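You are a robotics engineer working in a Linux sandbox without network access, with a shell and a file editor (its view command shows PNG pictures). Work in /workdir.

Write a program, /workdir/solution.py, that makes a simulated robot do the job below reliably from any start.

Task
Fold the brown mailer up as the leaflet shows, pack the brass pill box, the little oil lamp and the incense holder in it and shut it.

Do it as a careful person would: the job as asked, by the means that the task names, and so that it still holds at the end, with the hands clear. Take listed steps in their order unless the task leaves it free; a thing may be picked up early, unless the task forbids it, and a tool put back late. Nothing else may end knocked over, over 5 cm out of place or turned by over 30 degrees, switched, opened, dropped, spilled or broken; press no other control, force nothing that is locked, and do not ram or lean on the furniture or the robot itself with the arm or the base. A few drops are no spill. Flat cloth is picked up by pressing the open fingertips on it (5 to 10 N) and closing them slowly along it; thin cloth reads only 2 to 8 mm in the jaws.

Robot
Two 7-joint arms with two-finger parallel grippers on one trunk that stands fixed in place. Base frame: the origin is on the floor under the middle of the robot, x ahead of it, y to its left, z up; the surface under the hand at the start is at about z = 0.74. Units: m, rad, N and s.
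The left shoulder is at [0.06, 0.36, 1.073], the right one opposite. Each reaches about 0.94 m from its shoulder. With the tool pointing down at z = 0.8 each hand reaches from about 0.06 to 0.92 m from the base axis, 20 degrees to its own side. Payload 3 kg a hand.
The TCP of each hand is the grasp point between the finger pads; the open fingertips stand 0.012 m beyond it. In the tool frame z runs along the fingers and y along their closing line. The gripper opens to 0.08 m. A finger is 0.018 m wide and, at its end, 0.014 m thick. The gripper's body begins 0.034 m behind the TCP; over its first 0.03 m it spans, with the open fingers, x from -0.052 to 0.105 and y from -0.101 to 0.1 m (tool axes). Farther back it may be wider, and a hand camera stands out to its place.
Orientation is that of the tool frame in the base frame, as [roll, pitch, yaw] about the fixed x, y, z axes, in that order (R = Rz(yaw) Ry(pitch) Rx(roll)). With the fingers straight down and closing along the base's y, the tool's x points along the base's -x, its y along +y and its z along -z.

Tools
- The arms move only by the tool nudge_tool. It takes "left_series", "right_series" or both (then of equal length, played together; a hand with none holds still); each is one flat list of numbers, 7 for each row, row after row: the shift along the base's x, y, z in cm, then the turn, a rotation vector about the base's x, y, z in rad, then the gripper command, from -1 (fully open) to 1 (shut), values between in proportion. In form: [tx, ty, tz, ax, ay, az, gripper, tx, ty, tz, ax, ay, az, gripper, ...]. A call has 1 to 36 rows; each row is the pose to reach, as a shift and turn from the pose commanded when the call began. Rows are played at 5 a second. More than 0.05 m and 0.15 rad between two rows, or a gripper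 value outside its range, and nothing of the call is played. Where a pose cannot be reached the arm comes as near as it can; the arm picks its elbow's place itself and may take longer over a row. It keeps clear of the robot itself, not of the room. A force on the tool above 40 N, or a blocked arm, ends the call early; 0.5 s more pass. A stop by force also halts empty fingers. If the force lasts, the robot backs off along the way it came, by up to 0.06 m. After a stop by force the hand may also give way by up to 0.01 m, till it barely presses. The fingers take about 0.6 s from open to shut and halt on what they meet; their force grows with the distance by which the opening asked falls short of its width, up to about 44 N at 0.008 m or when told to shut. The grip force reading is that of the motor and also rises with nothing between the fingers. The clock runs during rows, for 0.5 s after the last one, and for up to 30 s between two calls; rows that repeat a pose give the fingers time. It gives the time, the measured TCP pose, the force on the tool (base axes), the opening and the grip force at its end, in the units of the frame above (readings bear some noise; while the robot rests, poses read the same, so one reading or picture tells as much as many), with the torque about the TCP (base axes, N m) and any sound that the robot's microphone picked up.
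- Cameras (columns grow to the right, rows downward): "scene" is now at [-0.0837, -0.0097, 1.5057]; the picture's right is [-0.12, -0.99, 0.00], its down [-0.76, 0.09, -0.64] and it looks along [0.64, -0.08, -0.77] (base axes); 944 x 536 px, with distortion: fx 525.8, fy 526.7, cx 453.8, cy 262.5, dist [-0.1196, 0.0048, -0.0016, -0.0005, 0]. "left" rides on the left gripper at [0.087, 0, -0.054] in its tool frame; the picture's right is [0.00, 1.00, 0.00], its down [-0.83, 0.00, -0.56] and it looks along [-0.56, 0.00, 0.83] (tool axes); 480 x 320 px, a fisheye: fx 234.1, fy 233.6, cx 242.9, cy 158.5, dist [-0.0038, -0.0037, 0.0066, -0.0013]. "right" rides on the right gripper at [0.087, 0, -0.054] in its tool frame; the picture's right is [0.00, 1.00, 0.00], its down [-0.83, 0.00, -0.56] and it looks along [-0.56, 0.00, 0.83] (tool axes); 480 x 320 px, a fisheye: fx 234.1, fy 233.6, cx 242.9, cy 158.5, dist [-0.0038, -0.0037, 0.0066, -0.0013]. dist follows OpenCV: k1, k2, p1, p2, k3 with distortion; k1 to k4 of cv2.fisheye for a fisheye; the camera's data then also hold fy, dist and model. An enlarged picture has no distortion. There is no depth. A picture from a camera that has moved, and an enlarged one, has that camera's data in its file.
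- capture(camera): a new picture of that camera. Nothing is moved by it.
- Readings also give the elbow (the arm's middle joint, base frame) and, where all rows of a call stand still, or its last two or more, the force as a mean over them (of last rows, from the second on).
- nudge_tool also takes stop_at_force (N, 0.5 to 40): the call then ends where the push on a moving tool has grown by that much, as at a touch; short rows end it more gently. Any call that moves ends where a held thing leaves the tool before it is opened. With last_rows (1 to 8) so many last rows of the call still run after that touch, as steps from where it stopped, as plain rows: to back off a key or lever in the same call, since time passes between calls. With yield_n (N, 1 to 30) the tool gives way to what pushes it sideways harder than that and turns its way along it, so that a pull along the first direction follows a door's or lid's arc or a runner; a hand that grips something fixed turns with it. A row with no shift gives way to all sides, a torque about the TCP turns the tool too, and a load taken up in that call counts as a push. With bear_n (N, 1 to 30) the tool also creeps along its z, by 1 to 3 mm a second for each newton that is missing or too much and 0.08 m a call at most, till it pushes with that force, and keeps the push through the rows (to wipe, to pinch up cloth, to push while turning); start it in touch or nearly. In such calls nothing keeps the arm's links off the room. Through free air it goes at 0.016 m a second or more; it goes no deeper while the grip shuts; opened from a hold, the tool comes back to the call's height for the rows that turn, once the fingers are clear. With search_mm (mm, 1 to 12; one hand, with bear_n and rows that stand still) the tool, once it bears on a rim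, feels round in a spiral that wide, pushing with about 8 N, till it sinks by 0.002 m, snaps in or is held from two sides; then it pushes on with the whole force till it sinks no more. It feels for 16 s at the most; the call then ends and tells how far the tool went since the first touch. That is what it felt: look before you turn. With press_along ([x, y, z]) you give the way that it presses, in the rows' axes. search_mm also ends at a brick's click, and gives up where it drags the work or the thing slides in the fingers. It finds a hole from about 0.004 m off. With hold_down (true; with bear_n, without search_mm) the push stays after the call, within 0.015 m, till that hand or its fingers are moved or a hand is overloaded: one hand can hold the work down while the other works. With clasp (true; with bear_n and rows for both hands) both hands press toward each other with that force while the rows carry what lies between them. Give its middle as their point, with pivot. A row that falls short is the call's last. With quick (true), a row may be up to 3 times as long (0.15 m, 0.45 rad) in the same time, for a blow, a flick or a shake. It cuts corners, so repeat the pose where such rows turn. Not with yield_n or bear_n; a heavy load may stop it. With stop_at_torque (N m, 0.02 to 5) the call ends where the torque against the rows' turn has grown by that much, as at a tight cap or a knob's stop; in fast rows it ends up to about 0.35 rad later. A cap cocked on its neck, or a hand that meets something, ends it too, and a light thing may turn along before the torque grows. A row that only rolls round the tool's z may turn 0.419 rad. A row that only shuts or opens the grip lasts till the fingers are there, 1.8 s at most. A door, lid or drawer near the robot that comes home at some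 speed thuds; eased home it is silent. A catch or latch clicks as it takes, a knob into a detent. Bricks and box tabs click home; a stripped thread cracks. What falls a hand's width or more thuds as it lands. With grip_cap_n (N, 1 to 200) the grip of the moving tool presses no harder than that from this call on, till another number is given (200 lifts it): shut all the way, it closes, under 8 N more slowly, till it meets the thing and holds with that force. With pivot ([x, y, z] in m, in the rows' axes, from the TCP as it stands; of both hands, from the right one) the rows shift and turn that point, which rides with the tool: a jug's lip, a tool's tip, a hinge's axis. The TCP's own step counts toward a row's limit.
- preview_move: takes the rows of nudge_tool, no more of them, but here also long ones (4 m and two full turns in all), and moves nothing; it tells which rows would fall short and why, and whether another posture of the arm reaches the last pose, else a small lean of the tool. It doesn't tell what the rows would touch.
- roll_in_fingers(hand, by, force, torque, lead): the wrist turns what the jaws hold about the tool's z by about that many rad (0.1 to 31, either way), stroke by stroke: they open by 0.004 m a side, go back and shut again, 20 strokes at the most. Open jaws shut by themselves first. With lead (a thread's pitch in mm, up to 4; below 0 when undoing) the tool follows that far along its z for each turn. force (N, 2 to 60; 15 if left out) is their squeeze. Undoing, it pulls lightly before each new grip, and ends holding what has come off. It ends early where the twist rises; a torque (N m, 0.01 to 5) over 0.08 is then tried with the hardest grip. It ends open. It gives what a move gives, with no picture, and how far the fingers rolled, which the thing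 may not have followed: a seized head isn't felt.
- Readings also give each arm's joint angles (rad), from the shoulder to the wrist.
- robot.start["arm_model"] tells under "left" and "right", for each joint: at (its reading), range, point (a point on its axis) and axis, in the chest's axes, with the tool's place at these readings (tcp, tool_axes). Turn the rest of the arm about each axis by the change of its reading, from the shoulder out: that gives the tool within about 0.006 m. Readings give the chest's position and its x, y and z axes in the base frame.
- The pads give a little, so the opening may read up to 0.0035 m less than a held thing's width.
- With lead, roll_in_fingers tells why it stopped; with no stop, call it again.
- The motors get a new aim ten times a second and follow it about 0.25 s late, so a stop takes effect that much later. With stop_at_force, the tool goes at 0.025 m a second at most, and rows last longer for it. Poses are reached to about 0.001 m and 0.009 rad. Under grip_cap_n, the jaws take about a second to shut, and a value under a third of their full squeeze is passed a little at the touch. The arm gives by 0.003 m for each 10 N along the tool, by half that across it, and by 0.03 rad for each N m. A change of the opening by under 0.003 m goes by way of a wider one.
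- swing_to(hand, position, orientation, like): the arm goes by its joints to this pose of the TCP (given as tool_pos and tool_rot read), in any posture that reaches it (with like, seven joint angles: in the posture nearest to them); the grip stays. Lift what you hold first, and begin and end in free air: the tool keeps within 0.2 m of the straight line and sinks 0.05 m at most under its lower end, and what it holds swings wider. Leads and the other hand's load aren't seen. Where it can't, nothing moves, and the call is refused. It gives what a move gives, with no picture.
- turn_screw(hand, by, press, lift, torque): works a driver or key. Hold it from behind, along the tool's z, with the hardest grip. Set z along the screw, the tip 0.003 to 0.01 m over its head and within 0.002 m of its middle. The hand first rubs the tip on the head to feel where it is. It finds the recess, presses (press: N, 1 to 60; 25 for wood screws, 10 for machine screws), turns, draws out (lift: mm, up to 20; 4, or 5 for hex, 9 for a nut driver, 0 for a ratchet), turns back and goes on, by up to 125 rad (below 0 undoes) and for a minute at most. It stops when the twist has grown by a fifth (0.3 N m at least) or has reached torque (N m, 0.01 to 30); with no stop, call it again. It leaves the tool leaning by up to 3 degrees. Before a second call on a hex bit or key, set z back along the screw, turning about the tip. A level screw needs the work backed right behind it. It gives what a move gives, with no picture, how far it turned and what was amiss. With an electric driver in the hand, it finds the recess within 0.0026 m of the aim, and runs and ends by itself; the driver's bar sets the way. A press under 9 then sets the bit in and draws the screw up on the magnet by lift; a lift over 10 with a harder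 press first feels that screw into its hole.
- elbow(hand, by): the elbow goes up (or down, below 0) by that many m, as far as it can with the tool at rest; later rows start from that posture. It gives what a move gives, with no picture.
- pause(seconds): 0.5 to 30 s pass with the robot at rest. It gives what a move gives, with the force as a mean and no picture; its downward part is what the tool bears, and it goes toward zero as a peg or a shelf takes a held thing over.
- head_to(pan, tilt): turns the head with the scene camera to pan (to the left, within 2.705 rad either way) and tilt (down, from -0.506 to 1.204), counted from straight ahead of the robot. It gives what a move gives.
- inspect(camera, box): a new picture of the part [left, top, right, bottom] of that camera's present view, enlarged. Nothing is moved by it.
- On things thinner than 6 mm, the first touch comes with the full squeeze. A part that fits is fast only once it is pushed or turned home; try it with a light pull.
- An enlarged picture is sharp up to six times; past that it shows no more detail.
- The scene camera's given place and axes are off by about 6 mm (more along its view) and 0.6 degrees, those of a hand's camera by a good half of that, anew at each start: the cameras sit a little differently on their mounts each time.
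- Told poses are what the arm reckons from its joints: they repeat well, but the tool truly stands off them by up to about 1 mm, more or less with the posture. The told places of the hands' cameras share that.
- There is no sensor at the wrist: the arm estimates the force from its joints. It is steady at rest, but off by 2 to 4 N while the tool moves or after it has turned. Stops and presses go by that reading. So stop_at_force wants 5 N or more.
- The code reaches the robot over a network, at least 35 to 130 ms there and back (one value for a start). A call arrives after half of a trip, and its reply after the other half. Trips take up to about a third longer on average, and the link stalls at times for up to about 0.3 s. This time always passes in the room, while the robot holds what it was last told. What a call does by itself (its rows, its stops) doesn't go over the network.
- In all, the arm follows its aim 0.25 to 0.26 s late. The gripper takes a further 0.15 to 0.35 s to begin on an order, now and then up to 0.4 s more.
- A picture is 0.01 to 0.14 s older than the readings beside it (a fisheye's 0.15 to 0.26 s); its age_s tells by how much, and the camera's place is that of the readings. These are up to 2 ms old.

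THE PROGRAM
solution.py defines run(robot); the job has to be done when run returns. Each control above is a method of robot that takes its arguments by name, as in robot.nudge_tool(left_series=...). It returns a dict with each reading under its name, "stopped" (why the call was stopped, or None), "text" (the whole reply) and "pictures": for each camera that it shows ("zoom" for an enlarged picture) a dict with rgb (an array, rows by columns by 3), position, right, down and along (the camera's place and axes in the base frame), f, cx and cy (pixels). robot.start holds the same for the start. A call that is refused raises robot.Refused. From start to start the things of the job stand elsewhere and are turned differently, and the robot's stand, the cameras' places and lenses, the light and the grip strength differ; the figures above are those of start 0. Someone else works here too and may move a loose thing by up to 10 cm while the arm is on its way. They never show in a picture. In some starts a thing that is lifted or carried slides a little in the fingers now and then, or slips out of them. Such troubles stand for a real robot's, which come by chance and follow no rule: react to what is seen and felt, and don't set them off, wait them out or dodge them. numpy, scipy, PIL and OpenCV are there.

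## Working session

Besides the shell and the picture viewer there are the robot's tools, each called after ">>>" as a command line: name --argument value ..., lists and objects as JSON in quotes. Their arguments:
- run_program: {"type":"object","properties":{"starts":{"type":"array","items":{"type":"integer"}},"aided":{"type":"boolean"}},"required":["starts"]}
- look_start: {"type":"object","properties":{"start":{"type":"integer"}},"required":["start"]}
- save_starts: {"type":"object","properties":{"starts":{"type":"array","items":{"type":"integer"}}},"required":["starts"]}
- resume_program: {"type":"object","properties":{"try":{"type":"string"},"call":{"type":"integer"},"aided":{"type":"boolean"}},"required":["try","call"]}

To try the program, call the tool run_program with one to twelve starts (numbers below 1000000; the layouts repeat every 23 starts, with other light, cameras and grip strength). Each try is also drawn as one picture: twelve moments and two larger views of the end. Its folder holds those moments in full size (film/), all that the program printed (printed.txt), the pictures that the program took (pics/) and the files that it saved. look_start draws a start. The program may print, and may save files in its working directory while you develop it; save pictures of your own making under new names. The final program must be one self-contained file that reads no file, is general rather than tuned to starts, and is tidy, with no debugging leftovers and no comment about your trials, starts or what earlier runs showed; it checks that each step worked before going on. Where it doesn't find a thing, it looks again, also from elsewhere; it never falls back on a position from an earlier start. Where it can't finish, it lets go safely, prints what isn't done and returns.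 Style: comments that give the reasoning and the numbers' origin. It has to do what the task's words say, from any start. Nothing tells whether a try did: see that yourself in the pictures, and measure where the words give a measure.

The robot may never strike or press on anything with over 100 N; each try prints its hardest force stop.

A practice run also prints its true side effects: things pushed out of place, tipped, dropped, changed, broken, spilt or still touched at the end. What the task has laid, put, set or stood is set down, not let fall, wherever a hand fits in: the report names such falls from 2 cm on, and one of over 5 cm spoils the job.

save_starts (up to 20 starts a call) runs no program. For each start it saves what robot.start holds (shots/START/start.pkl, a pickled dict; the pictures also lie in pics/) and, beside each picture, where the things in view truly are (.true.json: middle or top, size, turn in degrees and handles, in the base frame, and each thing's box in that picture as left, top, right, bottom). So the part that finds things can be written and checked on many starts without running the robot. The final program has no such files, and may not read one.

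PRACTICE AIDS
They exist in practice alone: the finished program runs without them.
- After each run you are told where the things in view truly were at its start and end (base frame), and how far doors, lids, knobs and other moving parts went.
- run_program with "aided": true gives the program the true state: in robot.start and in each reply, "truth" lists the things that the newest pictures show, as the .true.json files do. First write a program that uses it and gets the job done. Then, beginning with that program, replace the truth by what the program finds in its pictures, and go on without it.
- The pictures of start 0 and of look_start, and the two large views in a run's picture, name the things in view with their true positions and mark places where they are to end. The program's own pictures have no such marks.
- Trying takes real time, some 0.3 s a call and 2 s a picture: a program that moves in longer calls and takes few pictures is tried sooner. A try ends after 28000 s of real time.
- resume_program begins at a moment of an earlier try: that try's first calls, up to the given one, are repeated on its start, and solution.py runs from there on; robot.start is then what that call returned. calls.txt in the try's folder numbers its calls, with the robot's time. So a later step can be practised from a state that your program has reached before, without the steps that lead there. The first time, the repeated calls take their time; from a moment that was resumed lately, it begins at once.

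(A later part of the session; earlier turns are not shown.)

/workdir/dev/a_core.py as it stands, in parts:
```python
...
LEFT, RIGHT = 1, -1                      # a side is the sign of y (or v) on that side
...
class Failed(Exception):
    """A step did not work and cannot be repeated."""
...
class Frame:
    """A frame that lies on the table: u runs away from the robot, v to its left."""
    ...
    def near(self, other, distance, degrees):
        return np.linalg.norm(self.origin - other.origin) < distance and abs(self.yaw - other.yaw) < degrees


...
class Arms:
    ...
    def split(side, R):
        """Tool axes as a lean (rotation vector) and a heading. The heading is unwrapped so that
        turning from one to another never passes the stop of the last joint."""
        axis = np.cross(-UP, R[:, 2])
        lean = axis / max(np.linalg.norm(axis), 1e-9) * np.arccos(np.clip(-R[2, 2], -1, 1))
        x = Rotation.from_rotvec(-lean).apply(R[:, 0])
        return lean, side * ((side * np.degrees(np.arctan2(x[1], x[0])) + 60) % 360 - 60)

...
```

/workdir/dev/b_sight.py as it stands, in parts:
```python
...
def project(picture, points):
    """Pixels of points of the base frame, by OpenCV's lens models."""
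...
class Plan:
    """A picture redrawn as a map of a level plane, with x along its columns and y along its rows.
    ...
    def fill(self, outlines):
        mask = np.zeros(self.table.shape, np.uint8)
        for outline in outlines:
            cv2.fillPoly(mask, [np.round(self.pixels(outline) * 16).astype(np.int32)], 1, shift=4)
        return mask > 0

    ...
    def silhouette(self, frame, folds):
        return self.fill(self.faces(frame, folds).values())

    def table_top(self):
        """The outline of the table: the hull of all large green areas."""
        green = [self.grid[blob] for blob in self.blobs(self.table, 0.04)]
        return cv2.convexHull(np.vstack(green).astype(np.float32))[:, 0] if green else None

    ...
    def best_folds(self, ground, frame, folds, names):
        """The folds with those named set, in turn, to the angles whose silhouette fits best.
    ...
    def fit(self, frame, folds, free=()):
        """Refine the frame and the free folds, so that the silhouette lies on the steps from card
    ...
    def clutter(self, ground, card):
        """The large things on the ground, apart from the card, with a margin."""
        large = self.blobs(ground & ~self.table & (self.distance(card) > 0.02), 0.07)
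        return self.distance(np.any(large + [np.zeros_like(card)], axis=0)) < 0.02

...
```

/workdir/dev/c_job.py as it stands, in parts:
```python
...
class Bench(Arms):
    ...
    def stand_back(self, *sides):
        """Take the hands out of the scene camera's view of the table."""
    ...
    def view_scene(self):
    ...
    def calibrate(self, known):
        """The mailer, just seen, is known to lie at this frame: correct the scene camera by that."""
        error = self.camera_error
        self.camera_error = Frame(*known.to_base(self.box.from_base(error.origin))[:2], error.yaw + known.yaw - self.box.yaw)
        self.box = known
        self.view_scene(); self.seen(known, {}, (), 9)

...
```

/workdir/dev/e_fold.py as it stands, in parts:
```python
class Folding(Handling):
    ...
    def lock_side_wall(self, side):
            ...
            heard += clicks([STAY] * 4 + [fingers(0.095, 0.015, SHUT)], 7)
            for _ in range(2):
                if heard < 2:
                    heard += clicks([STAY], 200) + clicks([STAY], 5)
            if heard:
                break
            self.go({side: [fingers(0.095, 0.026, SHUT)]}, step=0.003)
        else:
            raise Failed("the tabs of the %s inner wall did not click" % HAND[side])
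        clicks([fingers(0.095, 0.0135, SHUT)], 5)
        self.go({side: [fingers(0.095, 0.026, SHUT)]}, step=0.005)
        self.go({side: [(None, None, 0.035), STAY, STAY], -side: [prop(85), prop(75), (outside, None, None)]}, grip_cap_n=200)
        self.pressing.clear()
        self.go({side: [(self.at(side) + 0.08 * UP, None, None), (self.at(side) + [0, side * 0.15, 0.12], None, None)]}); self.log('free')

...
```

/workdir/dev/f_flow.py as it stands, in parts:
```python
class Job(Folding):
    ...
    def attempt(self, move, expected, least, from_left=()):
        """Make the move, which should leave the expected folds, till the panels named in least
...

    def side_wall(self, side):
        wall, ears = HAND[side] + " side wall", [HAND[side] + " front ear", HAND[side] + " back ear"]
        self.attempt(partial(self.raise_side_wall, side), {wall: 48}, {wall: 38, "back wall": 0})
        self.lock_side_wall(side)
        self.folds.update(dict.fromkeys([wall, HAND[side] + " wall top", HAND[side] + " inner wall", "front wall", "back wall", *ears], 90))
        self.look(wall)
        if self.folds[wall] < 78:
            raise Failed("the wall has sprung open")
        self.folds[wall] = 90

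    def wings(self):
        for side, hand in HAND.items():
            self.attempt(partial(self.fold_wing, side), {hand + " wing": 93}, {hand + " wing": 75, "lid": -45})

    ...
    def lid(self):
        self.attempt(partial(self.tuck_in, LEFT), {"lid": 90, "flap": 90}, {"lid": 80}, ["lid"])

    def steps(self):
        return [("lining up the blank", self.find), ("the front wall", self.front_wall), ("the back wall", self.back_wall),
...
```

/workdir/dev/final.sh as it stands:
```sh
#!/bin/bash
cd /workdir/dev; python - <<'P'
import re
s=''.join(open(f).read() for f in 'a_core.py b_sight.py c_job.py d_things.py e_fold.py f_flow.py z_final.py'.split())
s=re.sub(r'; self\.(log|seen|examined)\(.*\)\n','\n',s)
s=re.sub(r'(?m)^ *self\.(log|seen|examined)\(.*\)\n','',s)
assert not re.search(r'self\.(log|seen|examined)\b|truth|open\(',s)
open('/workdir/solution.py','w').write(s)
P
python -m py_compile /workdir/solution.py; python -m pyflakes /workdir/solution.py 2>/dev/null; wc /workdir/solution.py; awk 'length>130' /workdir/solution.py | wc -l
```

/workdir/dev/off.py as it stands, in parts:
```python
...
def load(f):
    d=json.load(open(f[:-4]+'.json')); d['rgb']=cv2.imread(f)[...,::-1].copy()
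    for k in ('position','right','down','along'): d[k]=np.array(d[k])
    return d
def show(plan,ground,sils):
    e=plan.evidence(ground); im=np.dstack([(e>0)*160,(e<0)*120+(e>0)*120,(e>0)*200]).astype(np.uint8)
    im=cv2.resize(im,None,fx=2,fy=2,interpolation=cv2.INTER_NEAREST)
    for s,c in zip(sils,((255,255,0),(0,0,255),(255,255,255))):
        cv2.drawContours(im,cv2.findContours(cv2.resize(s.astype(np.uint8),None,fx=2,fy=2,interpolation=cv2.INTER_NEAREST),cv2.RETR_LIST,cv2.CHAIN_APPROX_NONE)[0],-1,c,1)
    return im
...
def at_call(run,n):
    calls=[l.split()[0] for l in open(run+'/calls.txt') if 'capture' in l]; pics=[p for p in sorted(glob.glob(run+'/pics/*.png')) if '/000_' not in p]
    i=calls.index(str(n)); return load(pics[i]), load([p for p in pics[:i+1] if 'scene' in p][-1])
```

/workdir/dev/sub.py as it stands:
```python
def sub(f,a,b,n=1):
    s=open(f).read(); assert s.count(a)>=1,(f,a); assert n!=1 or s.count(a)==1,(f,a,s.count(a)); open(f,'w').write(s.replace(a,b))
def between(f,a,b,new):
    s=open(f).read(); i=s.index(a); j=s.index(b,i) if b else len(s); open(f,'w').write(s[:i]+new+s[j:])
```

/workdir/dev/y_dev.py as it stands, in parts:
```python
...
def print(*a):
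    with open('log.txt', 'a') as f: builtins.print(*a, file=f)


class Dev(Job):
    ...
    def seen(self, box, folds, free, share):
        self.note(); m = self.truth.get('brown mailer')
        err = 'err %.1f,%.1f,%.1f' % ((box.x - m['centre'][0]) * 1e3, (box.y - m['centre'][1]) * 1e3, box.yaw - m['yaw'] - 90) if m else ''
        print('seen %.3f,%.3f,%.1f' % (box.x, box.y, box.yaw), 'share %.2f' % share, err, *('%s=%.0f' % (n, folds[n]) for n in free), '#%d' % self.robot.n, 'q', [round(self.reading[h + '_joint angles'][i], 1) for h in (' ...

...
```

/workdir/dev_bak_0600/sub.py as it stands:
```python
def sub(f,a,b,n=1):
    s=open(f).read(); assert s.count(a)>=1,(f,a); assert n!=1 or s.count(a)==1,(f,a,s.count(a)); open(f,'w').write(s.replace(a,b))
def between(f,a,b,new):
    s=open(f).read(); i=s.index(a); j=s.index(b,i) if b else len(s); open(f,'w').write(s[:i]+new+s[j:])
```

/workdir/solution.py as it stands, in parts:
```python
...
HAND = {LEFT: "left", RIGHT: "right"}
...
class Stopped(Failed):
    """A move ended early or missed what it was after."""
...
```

View /workdir/runs/060_start46/film.png

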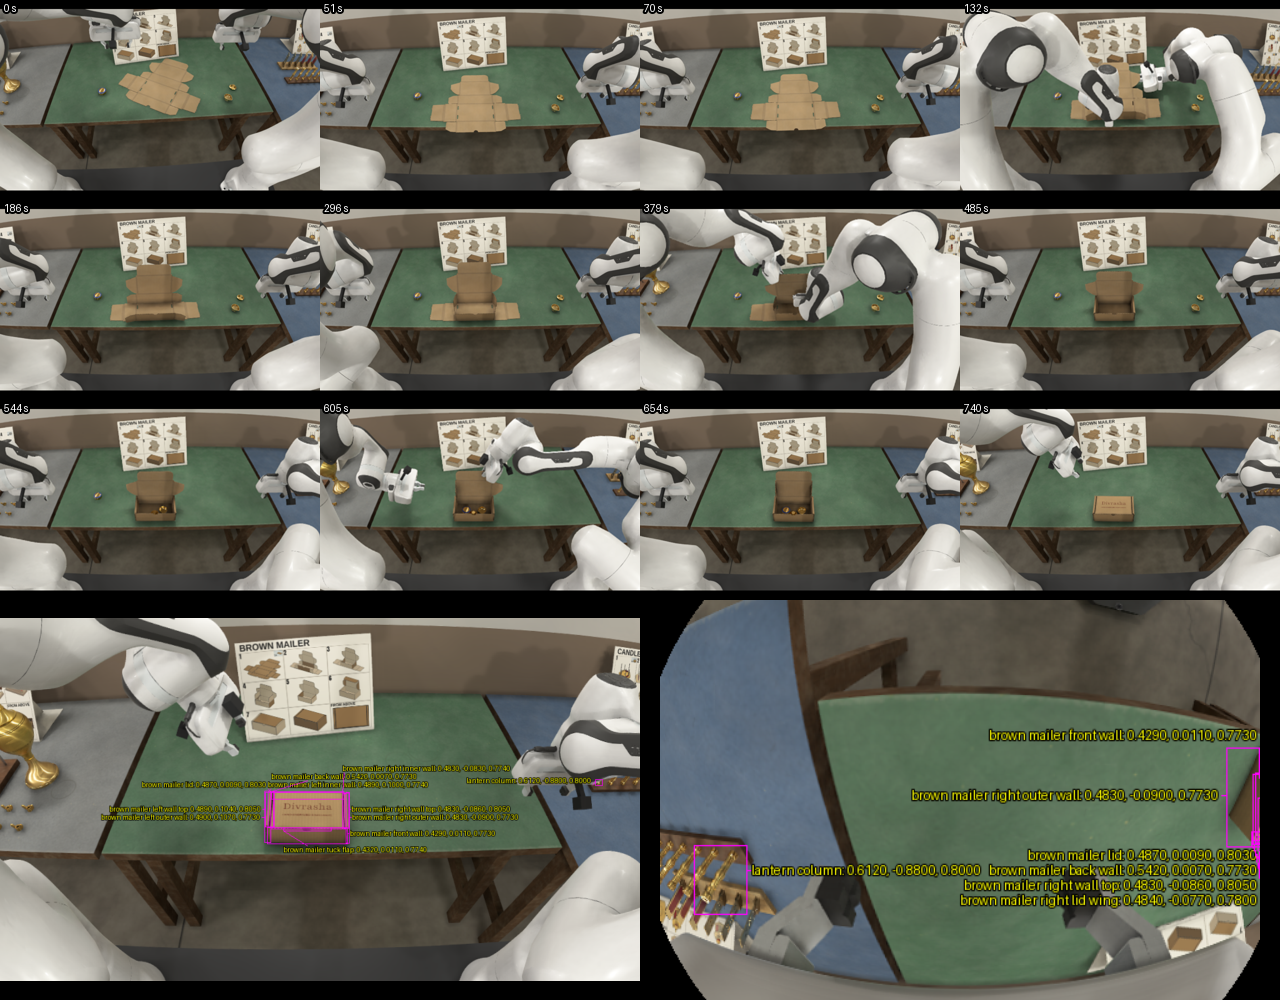

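```bash
cd /workdir; python - <<'E'
import glob,re,numpy as np,cv2,collections
S=collections.defaultdict(list)
for f in glob.glob('/workdir/runs/05[568]_start*/log.txt'):
    step=''
    for l in open(f):
        if l.startswith('=='): step=l[3:].split('#')[0]
        m=re.match(r'seen \S+ share (\S+) err (\S+)',l)
        if m and float(m[1])<2: S[step].append(float(m[1]))
for k,v in S.items(): v=np.array(v); print(k,len(v),np.sort(v[v>0.55])[:4],'median',np.median(v),'below',np.sort(v[v<=0.55])[-4:])
ims=[]
for s in (46,63,53,56,67,51,57):
    P=sorted(glob.glob('/workdir/runs/060_start%d/pics/*scene.png'%s)); row=[]
    for p in (P[-5],P[-1]):
        import json; exec(open('/workdir/dev/off.py').read()) if 'load' not in globals() else None
        d=load(p); c=project(d,np.array([[0.49,0,0.78]]))[0].astype(int)
        row.append(cv2.resize(cv2.imread(p)[c[1]-70:c[1]+70,c[0]-75:c[0]+75],None,fx=1.4,fy=1.4,interpolation=cv2.INTER_CUBIC))
    ims.append(np.vstack(row))
cv2.imwrite('/tmp/a.png',np.hstack(ims))
E
ls runs/060_start46/pics | grep png | sed 's/.png//; s/_scene/s/; s/_left/L/; s/_right/R/' | head -10 | tr '\n' ' '; tail -32 runs/060_start46/calls.txt | awk '{printf "%s:%s:%s ", $1,$2,substr($4,1,3)}'
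```

```text
lining up the blank  278 [0.6  0.61 0.69 0.73] median 0.78 below [0.53 0.53 0.54 0.55]
the front wall  29 [0.79 0.88 0.93 0.94] median 0.99 below []
the back wall  29 [0.57 0.62 0.63 0.63] median 0.87 below []
the ears  31 [0.76 0.8  0.81 0.81] median 0.88 below []
the right wall  56 [0.7  0.78 0.79 0.79] median 0.83 below []
the left wall  57 [0.63 0.78 0.78 0.79] median 0.92 below []
packing  113 [0.9  0.9  0.91 0.92] median 0.98 below []
the wings  48 [0.86 0.89 0.91 0.91] median 0.98 below []
the flap  24 [0.79 0.83 0.89 0.9 ] median 0.99 below []
shutting the lid  31 [0.69 0.73 0.74 0.82] median 1.0 below [0.55]
000L 000R 000s 003s 005L 008L 019s 021L 030s 031s 230:660.7:nud 231:663.5:nud 232:671.3:nud 233:675.7:nud 234:679.3:nud 235:683.3:nud 236:683.4:cap 237:690.5:nud 238:692.5:nud 239:697.9:nud 240:699.1:nud 241:701.1:nud 242:702.9:nud 243:704.2:nud 244:705.6:nud 245:707.8:nud 246:709.1:nud 247:710.6:nud 248:711.6:nud 249:713.6:nud 250:715.8:nud 251:717.1:nud 252:718.3:nud 253:720.5:nud 254:723.5:nud 255:725.3:nud 256:726.5:nud 257:728.1:nud 258:734.1:nud 259:734.2:cap 260:740.2:nud 261:740.2:cap 
```

View /tmp/a.png

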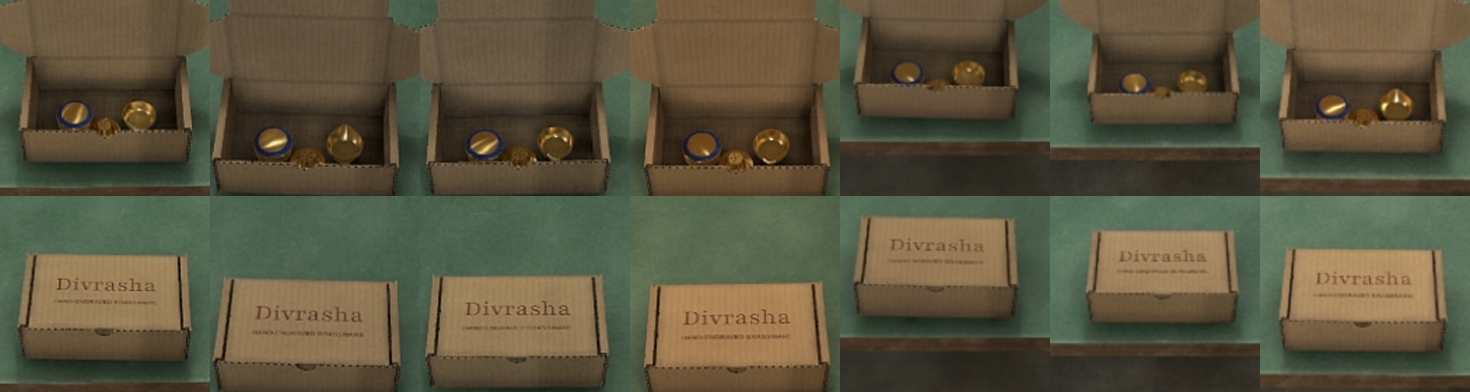

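```bash
cd /workdir; grep -H "share 0\.\(5[0-9]\|6[0-9]\)" runs/05[568]_start*/log.txt | sed 's/runs.//; s/.log.txt//; s/ q .*//' | cut -c1-120
```

```text
055_start11:seen 0.547,0.107,-26.2 share 0.50 err -1.8,4.1,0.8 #45
055_start18:seen 0.553,-0.016,-15.0 share 0.53 err 3.3,0.1,-0.0 #33
055_start21:seen 0.593,-0.065,23.6 share 0.52 err -3.1,-0.9,0.6 #47
055_start21:seen 0.513,0.004,-11.3 share 0.55 err 12.8,-2.4,-0.3 #273
055_start21:seen 0.502,0.007,-10.7 share 0.69 err -2.9,0.3,-0.7 #287
055_start4:seen 0.562,0.027,12.8 share 0.54 err 1.1,-5.9,-0.2 #19
055_start6:seen 0.546,-0.181,-4.7 share 0.55 err -7.2,-4.8,-0.7 #47
056_start1:seen 0.484,-0.009,-0.2 share 0.69 err -6.0,-10.2,-0.2 #87
056_start14:seen 0.535,-0.000,-2.9 share 0.65 err -3.5,-0.0,-0.9 back wall=72 #93
056_start15:seen 0.494,0.004,1.8 share 0.64 err -0.5,-0.2,0.8 back wall=72 #83
056_start2:seen 0.497,0.003,1.2 share 0.63 err 0.3,-0.1,-0.8 back wall=72 #97
056_start22:seen 0.497,0.002,-0.1 share 0.62 err 2.4,0.3,-1.1 back wall=72 #59
058_start0:seen 0.580,-0.056,-29.6 share 0.53 err 4.0,-3.1,0.4 #19
058_start1:seen 0.490,0.004,3.2 share 0.63 err -2.5,-1.8,1.2 back wall=72 #69
058_start12:seen 0.544,0.005,2.5 share 0.57 err -0.0,0.8,0.5 back wall=72 #69
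058_start12:seen 0.545,0.007,3.2 share 0.63 err 0.1,0.3,1.2 left side wall=49 back wall=78 #145
058_start25:seen 0.491,0.002,2.2 share 0.64 err -1.9,0.3,1.2 back wall=72 #87
058_start29:seen 0.514,0.012,-2.0 share 0.61 err 11.6,12.1,-1.0 #54
058_start29:seen 0.492,0.000,0.3 share 0.60 err -0.4,0.5,0.3 #64
```

```bash
cd /workdir/dev; cat > /tmp/ed.py <<'E'
import sys; sys.path.insert(0,'/workdir/dev')
from sub import *
between('c_job.py','''    def look(self, *free):''','''    def look_from_left''','''    def match(self, free):
        """The best of a few fits to the scene picture: (frame, folds, share of the rim that is seen).
        A right fit shows 0.6 to 1 of its rim, a wrong one less than half."""
        plan, ground, fits = self.plan, self.ground & ~self.clutter, []
        for search, anew in ((False, free), (False, ()), (True, free)):
            box = plan.search(ground, self.box, self.folds, range(-60, 61, 4), 0.35) if search else self.box
            fits.append(plan.fit(box, plan.best_folds(ground, box, self.folds, anew), free))
            if fits[-1][2] > 0.7:
                break
        return max(fits, key=lambda fit: fit[2])

    def look(self, *free):
        """Find the mailer anew in the scene picture, and measure the folds of the panels named."""
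        self.stand_back(LEFT, RIGHT)
        for pan in (0.0, 0.3, -0.3):
            if not np.allclose(self.reading["head pan, tilt"], (pan, 0.86), atol=0.01):
                self.reading = self.robot.head_to(pan=pan, tilt=0.86)
            self.view_scene()
            box, folds, share = self.match(free)
            self.seen(box, folds, free, share)
            if share > 0.5:
                break
        else:
            raise Failed("the mailer is not to be seen in the shape that it should have")
        self.box, self.folds = box, folds
        if not folds:                    # the leaflet's drawings look like card, and the raised lid is seen against them
            self.clutter = self.plan.clutter(self.ground, self.plan.silhouette(box, folds))
        held, self.held_at = self.held_at, None
        if held and box.near(held, 0.008, 2):           # a pinched wall is free only along itself
            self.calibrate(Frame(held.x, box.y, held.yaw))

''')
E
python /tmp/ed.py; cat > t16.py <<'E'
exec(open('/workdir/dev/off.py').read())
class B(Bench):
    def __init__(s): s.clutter=np.False_
    def see(s,d):
        s.plan=Plan(d,(0.2,-0.85),(1.25,0.85),0.002); s.ground=s.plan.fill([s.plan.table_top()])
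for run,n in (('058_start12',69),('058_start1',69),('056_start22',59),('058_start29',64)):
    run='/workdir/runs/'+run; L=[l for l in open(run+'/log.txt') if l.startswith('seen')]
    b=B(); b.folds={}; b.box=Frame(0.6,0,0); b.see(load([p for p in sorted(glob.glob(run+'/pics/*scene.png')) if '/000_' not in p][0]))
    box,_,s0=b.match(()); b.clutter=b.plan.clutter(b.ground,b.plan.silhouette(box,{}))
    d=at_call(run,n)[1]; b.see(d); flat='29' in run
    b.folds={} if flat else {"front wall": 87, "left front ear": -18, "right front ear": -18,"back wall":75}
    b.box=Frame(*map(float,[l for l in L if '#%d '%n in l][0].split()[1].split(',')))
    box,f,s=b.match(() if flat else ('back wall',)); print(run[-11:],'first %.2f'%s0,'share %.2f'%s,f.get('back wall'))
    if flat: cv2.imwrite('/tmp/a.png',np.vstack([show(b.plan,b.ground&~b.clutter,[b.plan.silhouette(box,f)])[560:1140,100:1044],d['rgb'][60:330,:,::-1]]))
E
python t16.py
```

```text
058_start12 first 0.89 share 0.83 79.9424806997583
/058_start1 first 0.77 share 0.81 80.24356149261732
056_start22 first 0.78 share 0.87 79.38716641370372
058_start29 first 0.82 share 0.63 None
```

View /tmp/a.png

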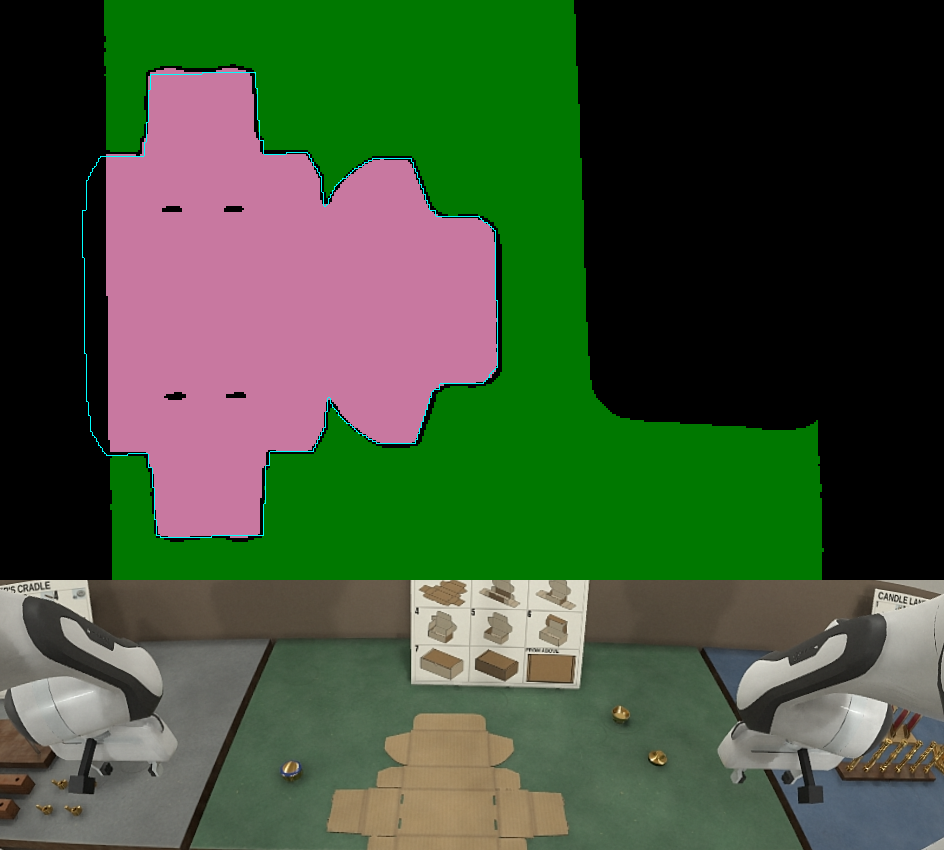

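```bash
cd /workdir/dev; cat > /tmp/ed.py <<'E'
import sys; sys.path.insert(0,'/workdir/dev')
from sub import *
between('f_flow.py','    def side_wall(self, side):','    def wings(self):','''    def side_wall(self, side):
        wall, top, inner, *ears = (HAND[side] + name for name in (" side wall", " wall top", " inner wall", " front ear", " back ear"))
        self.attempt(partial(self.raise_side_wall, side), {wall: 48}, {wall: 38, "back wall": 0})
        # Only its tabs hold the wall upright; without them it springs back to 55 degrees.
        locked = dict.fromkeys([wall, top, inner, "front wall", "back wall", *ears], 90)
        self.attempt(partial(self.lock_side_wall, side), locked, {wall: 78, top: -45, "back wall": 0})

''')
sub('e_fold.py','raise Failed("the tabs of the','raise Stopped("the tabs of the')
sub('f_flow.py','''{"lid": 80}, ["lid"])
''','''{"lid": 80}, ["lid"])
        self.stand_back(LEFT)
''')
E
python /tmp/ed.py; ./final.sh; awk 'length>125 {print FNR": "$0}' ../solution.py
```

```text
 1189  8529 66853 /workdir/solution.py
16
192:                 ("inner wall", hand + " wall top", [(-0.0545, 0.1681), (0.0545, 0.1681), (0.051, PANEL_EDGE), (-0.051, PANEL_EDGE)])):
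283:         return {(name, z): self.shadow(frame.to_base(np.array([(*p, z) for p in panel[3]]) @ placed[name][0].T + placed[name][1]))
299:         return least_squares(lambda q: q[0] + q[1] * y - x + self.pixel / 2, [np.percentile(x, 30), 0], loss="cauchy", f_scale=0.002).x
326:                 best = score, Frame(*(np.array([frame.x, frame.y]) + (np.array(at) - margin) * self.pixel), frame.yaw + angle)
351:             drop = self.sample(self.brown, lines - 0.004 * outward[:, None]) - self.sample(self.brown, lines + 0.004 * outward[:, None])
352:             peak = np.maximum(drop - 0.8 * drop.max(1, keepdims=True), 0) * (abs(offsets - offsets[drop.argmax(1), None]) < 0.004) + 1e-9
395:             drop = self.sample(self.red, lines - 0.001 * rays[:, None]) - self.sample(self.red, lines + 0.001 * rays[:, None])
398:             circle = least_squares(lambda q: np.linalg.norm(rim - q[:2], axis=1) - q[2], [*xy, 0.02], loss="cauchy", f_scale=0.0005)
577:                 self.go({side: self.over(side, self.box.from_base([*station, 0]), self.box.axes.T @ aim(side, 180 + angle), OPEN) + [STAY] * 2})
635:         crossed = any(np.linalg.norm(way - p, axis=1).min() < 0.085 for p in self.loose_things() if np.linalg.norm(p - xy) > 0.035)
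733:             waiting = [p for p in loose if HOLDER in packed or not any(t != HOLDER and np.linalg.norm(p - xy) < 0.03 for t, xy in known)]
762:             self.box, _, share = plan.fit(plan.search(plan.fill([self.table_top]), self.box, {}, range(-20, 21, 4), 0.12), {})
770:         self.go({s: [(corner(s, gap, z, ear_gap), None, None) for gap, ear_gap in ((0.018, 0.003), (0, 0.003), (0, 0))] + [STAY]
829:         self.go({RIGHT: [(self.at(RIGHT) + [-0.01, 0, 0.03], None, None), (np.array([-0.09, -0.03, CLEAR]), aim(RIGHT, 180), None)],
865:         self.go({RIGHT: self.over(RIGHT, [0.0, -0.3], aim(RIGHT, 180), SHUT, 0.16) + [(hook + [0, -0.04, 0.1], R_hook, SHUT)]})
906:             along, outward = np.array([-end * np.sin(a), side * np.cos(a), 0]), np.array([end * np.cos(a), side * np.sin(a), 0])
908:             tip = np.array([end * HALF_DEPTH + back, side * EAR_HINGE, 0.041]) + radius * along + (CARD / 2 - (corners @ outward).min()) * outward
916:             return finger(1, aim(side, 270, back=-8, out=60), [1, 0, 0], angle, 0.045, np.interp(angle, [0, 90], [0.012, 0.004]))
945:         self.go({-side: [self.rolled(p, R_grip, -side * far_edge, side * np.degrees(0.04 / (PANEL_EDGE + far_edge))), STAY]}, step=0.01)
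963:             return np.array([HALF_DEPTH + 0.21 * np.cos(a) + 0.017, -side * 0.055, 0.208 * np.sin(a)]) - TIP * R[:, 2], R, SHUT
1004:         self.go({side: [(None, None, 0.035), STAY, STAY], -side: [prop(85), prop(75), (outside, None, None)]}, grip_cap_n=200)
1025:             tip = np.array([HALF_DEPTH, side * WING_HINGE, 0.133]) + 0.04 * along + (CARD / 2 - ((corners - middle) @ outward).min()) * outward
1029:         self.go({-side: self.over(-side, above - [0.05, side * 0.12, 0], R_grip, 0.06, above[2]) + [(above, R_grip, 0.06), (grip, R_grip, 0.06)]})
1051:         self.go({side: [grip(a, SHUT, down=0.001) for a in range(85, 54, -5)] + [grip(53, 0.016), STAY, STAY, STAY, grip(53, 0.016, 0.2)]})
1107:         self.go({side: [push(angle) for angle in range(int(lid - 5) if tucked else 77, 93, 4)] + [push(95), STAY, STAY]}, step=0.003)
1140:         self.attempt(self.fold_front_wall, {"front wall": 87, "left front ear": -18, "right front ear": -18}, {"front wall": 50})
1150:         self.attempt(both_sides, dict.fromkeys(front + back, 80), {"back wall": 55, **dict.fromkeys(front + back, 50)}, front)
1153:         wall, top, inner, *ears = (HAND[side] + name for name in (" side wall", " wall top", " inner wall", " front ear", " back ear"))
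```

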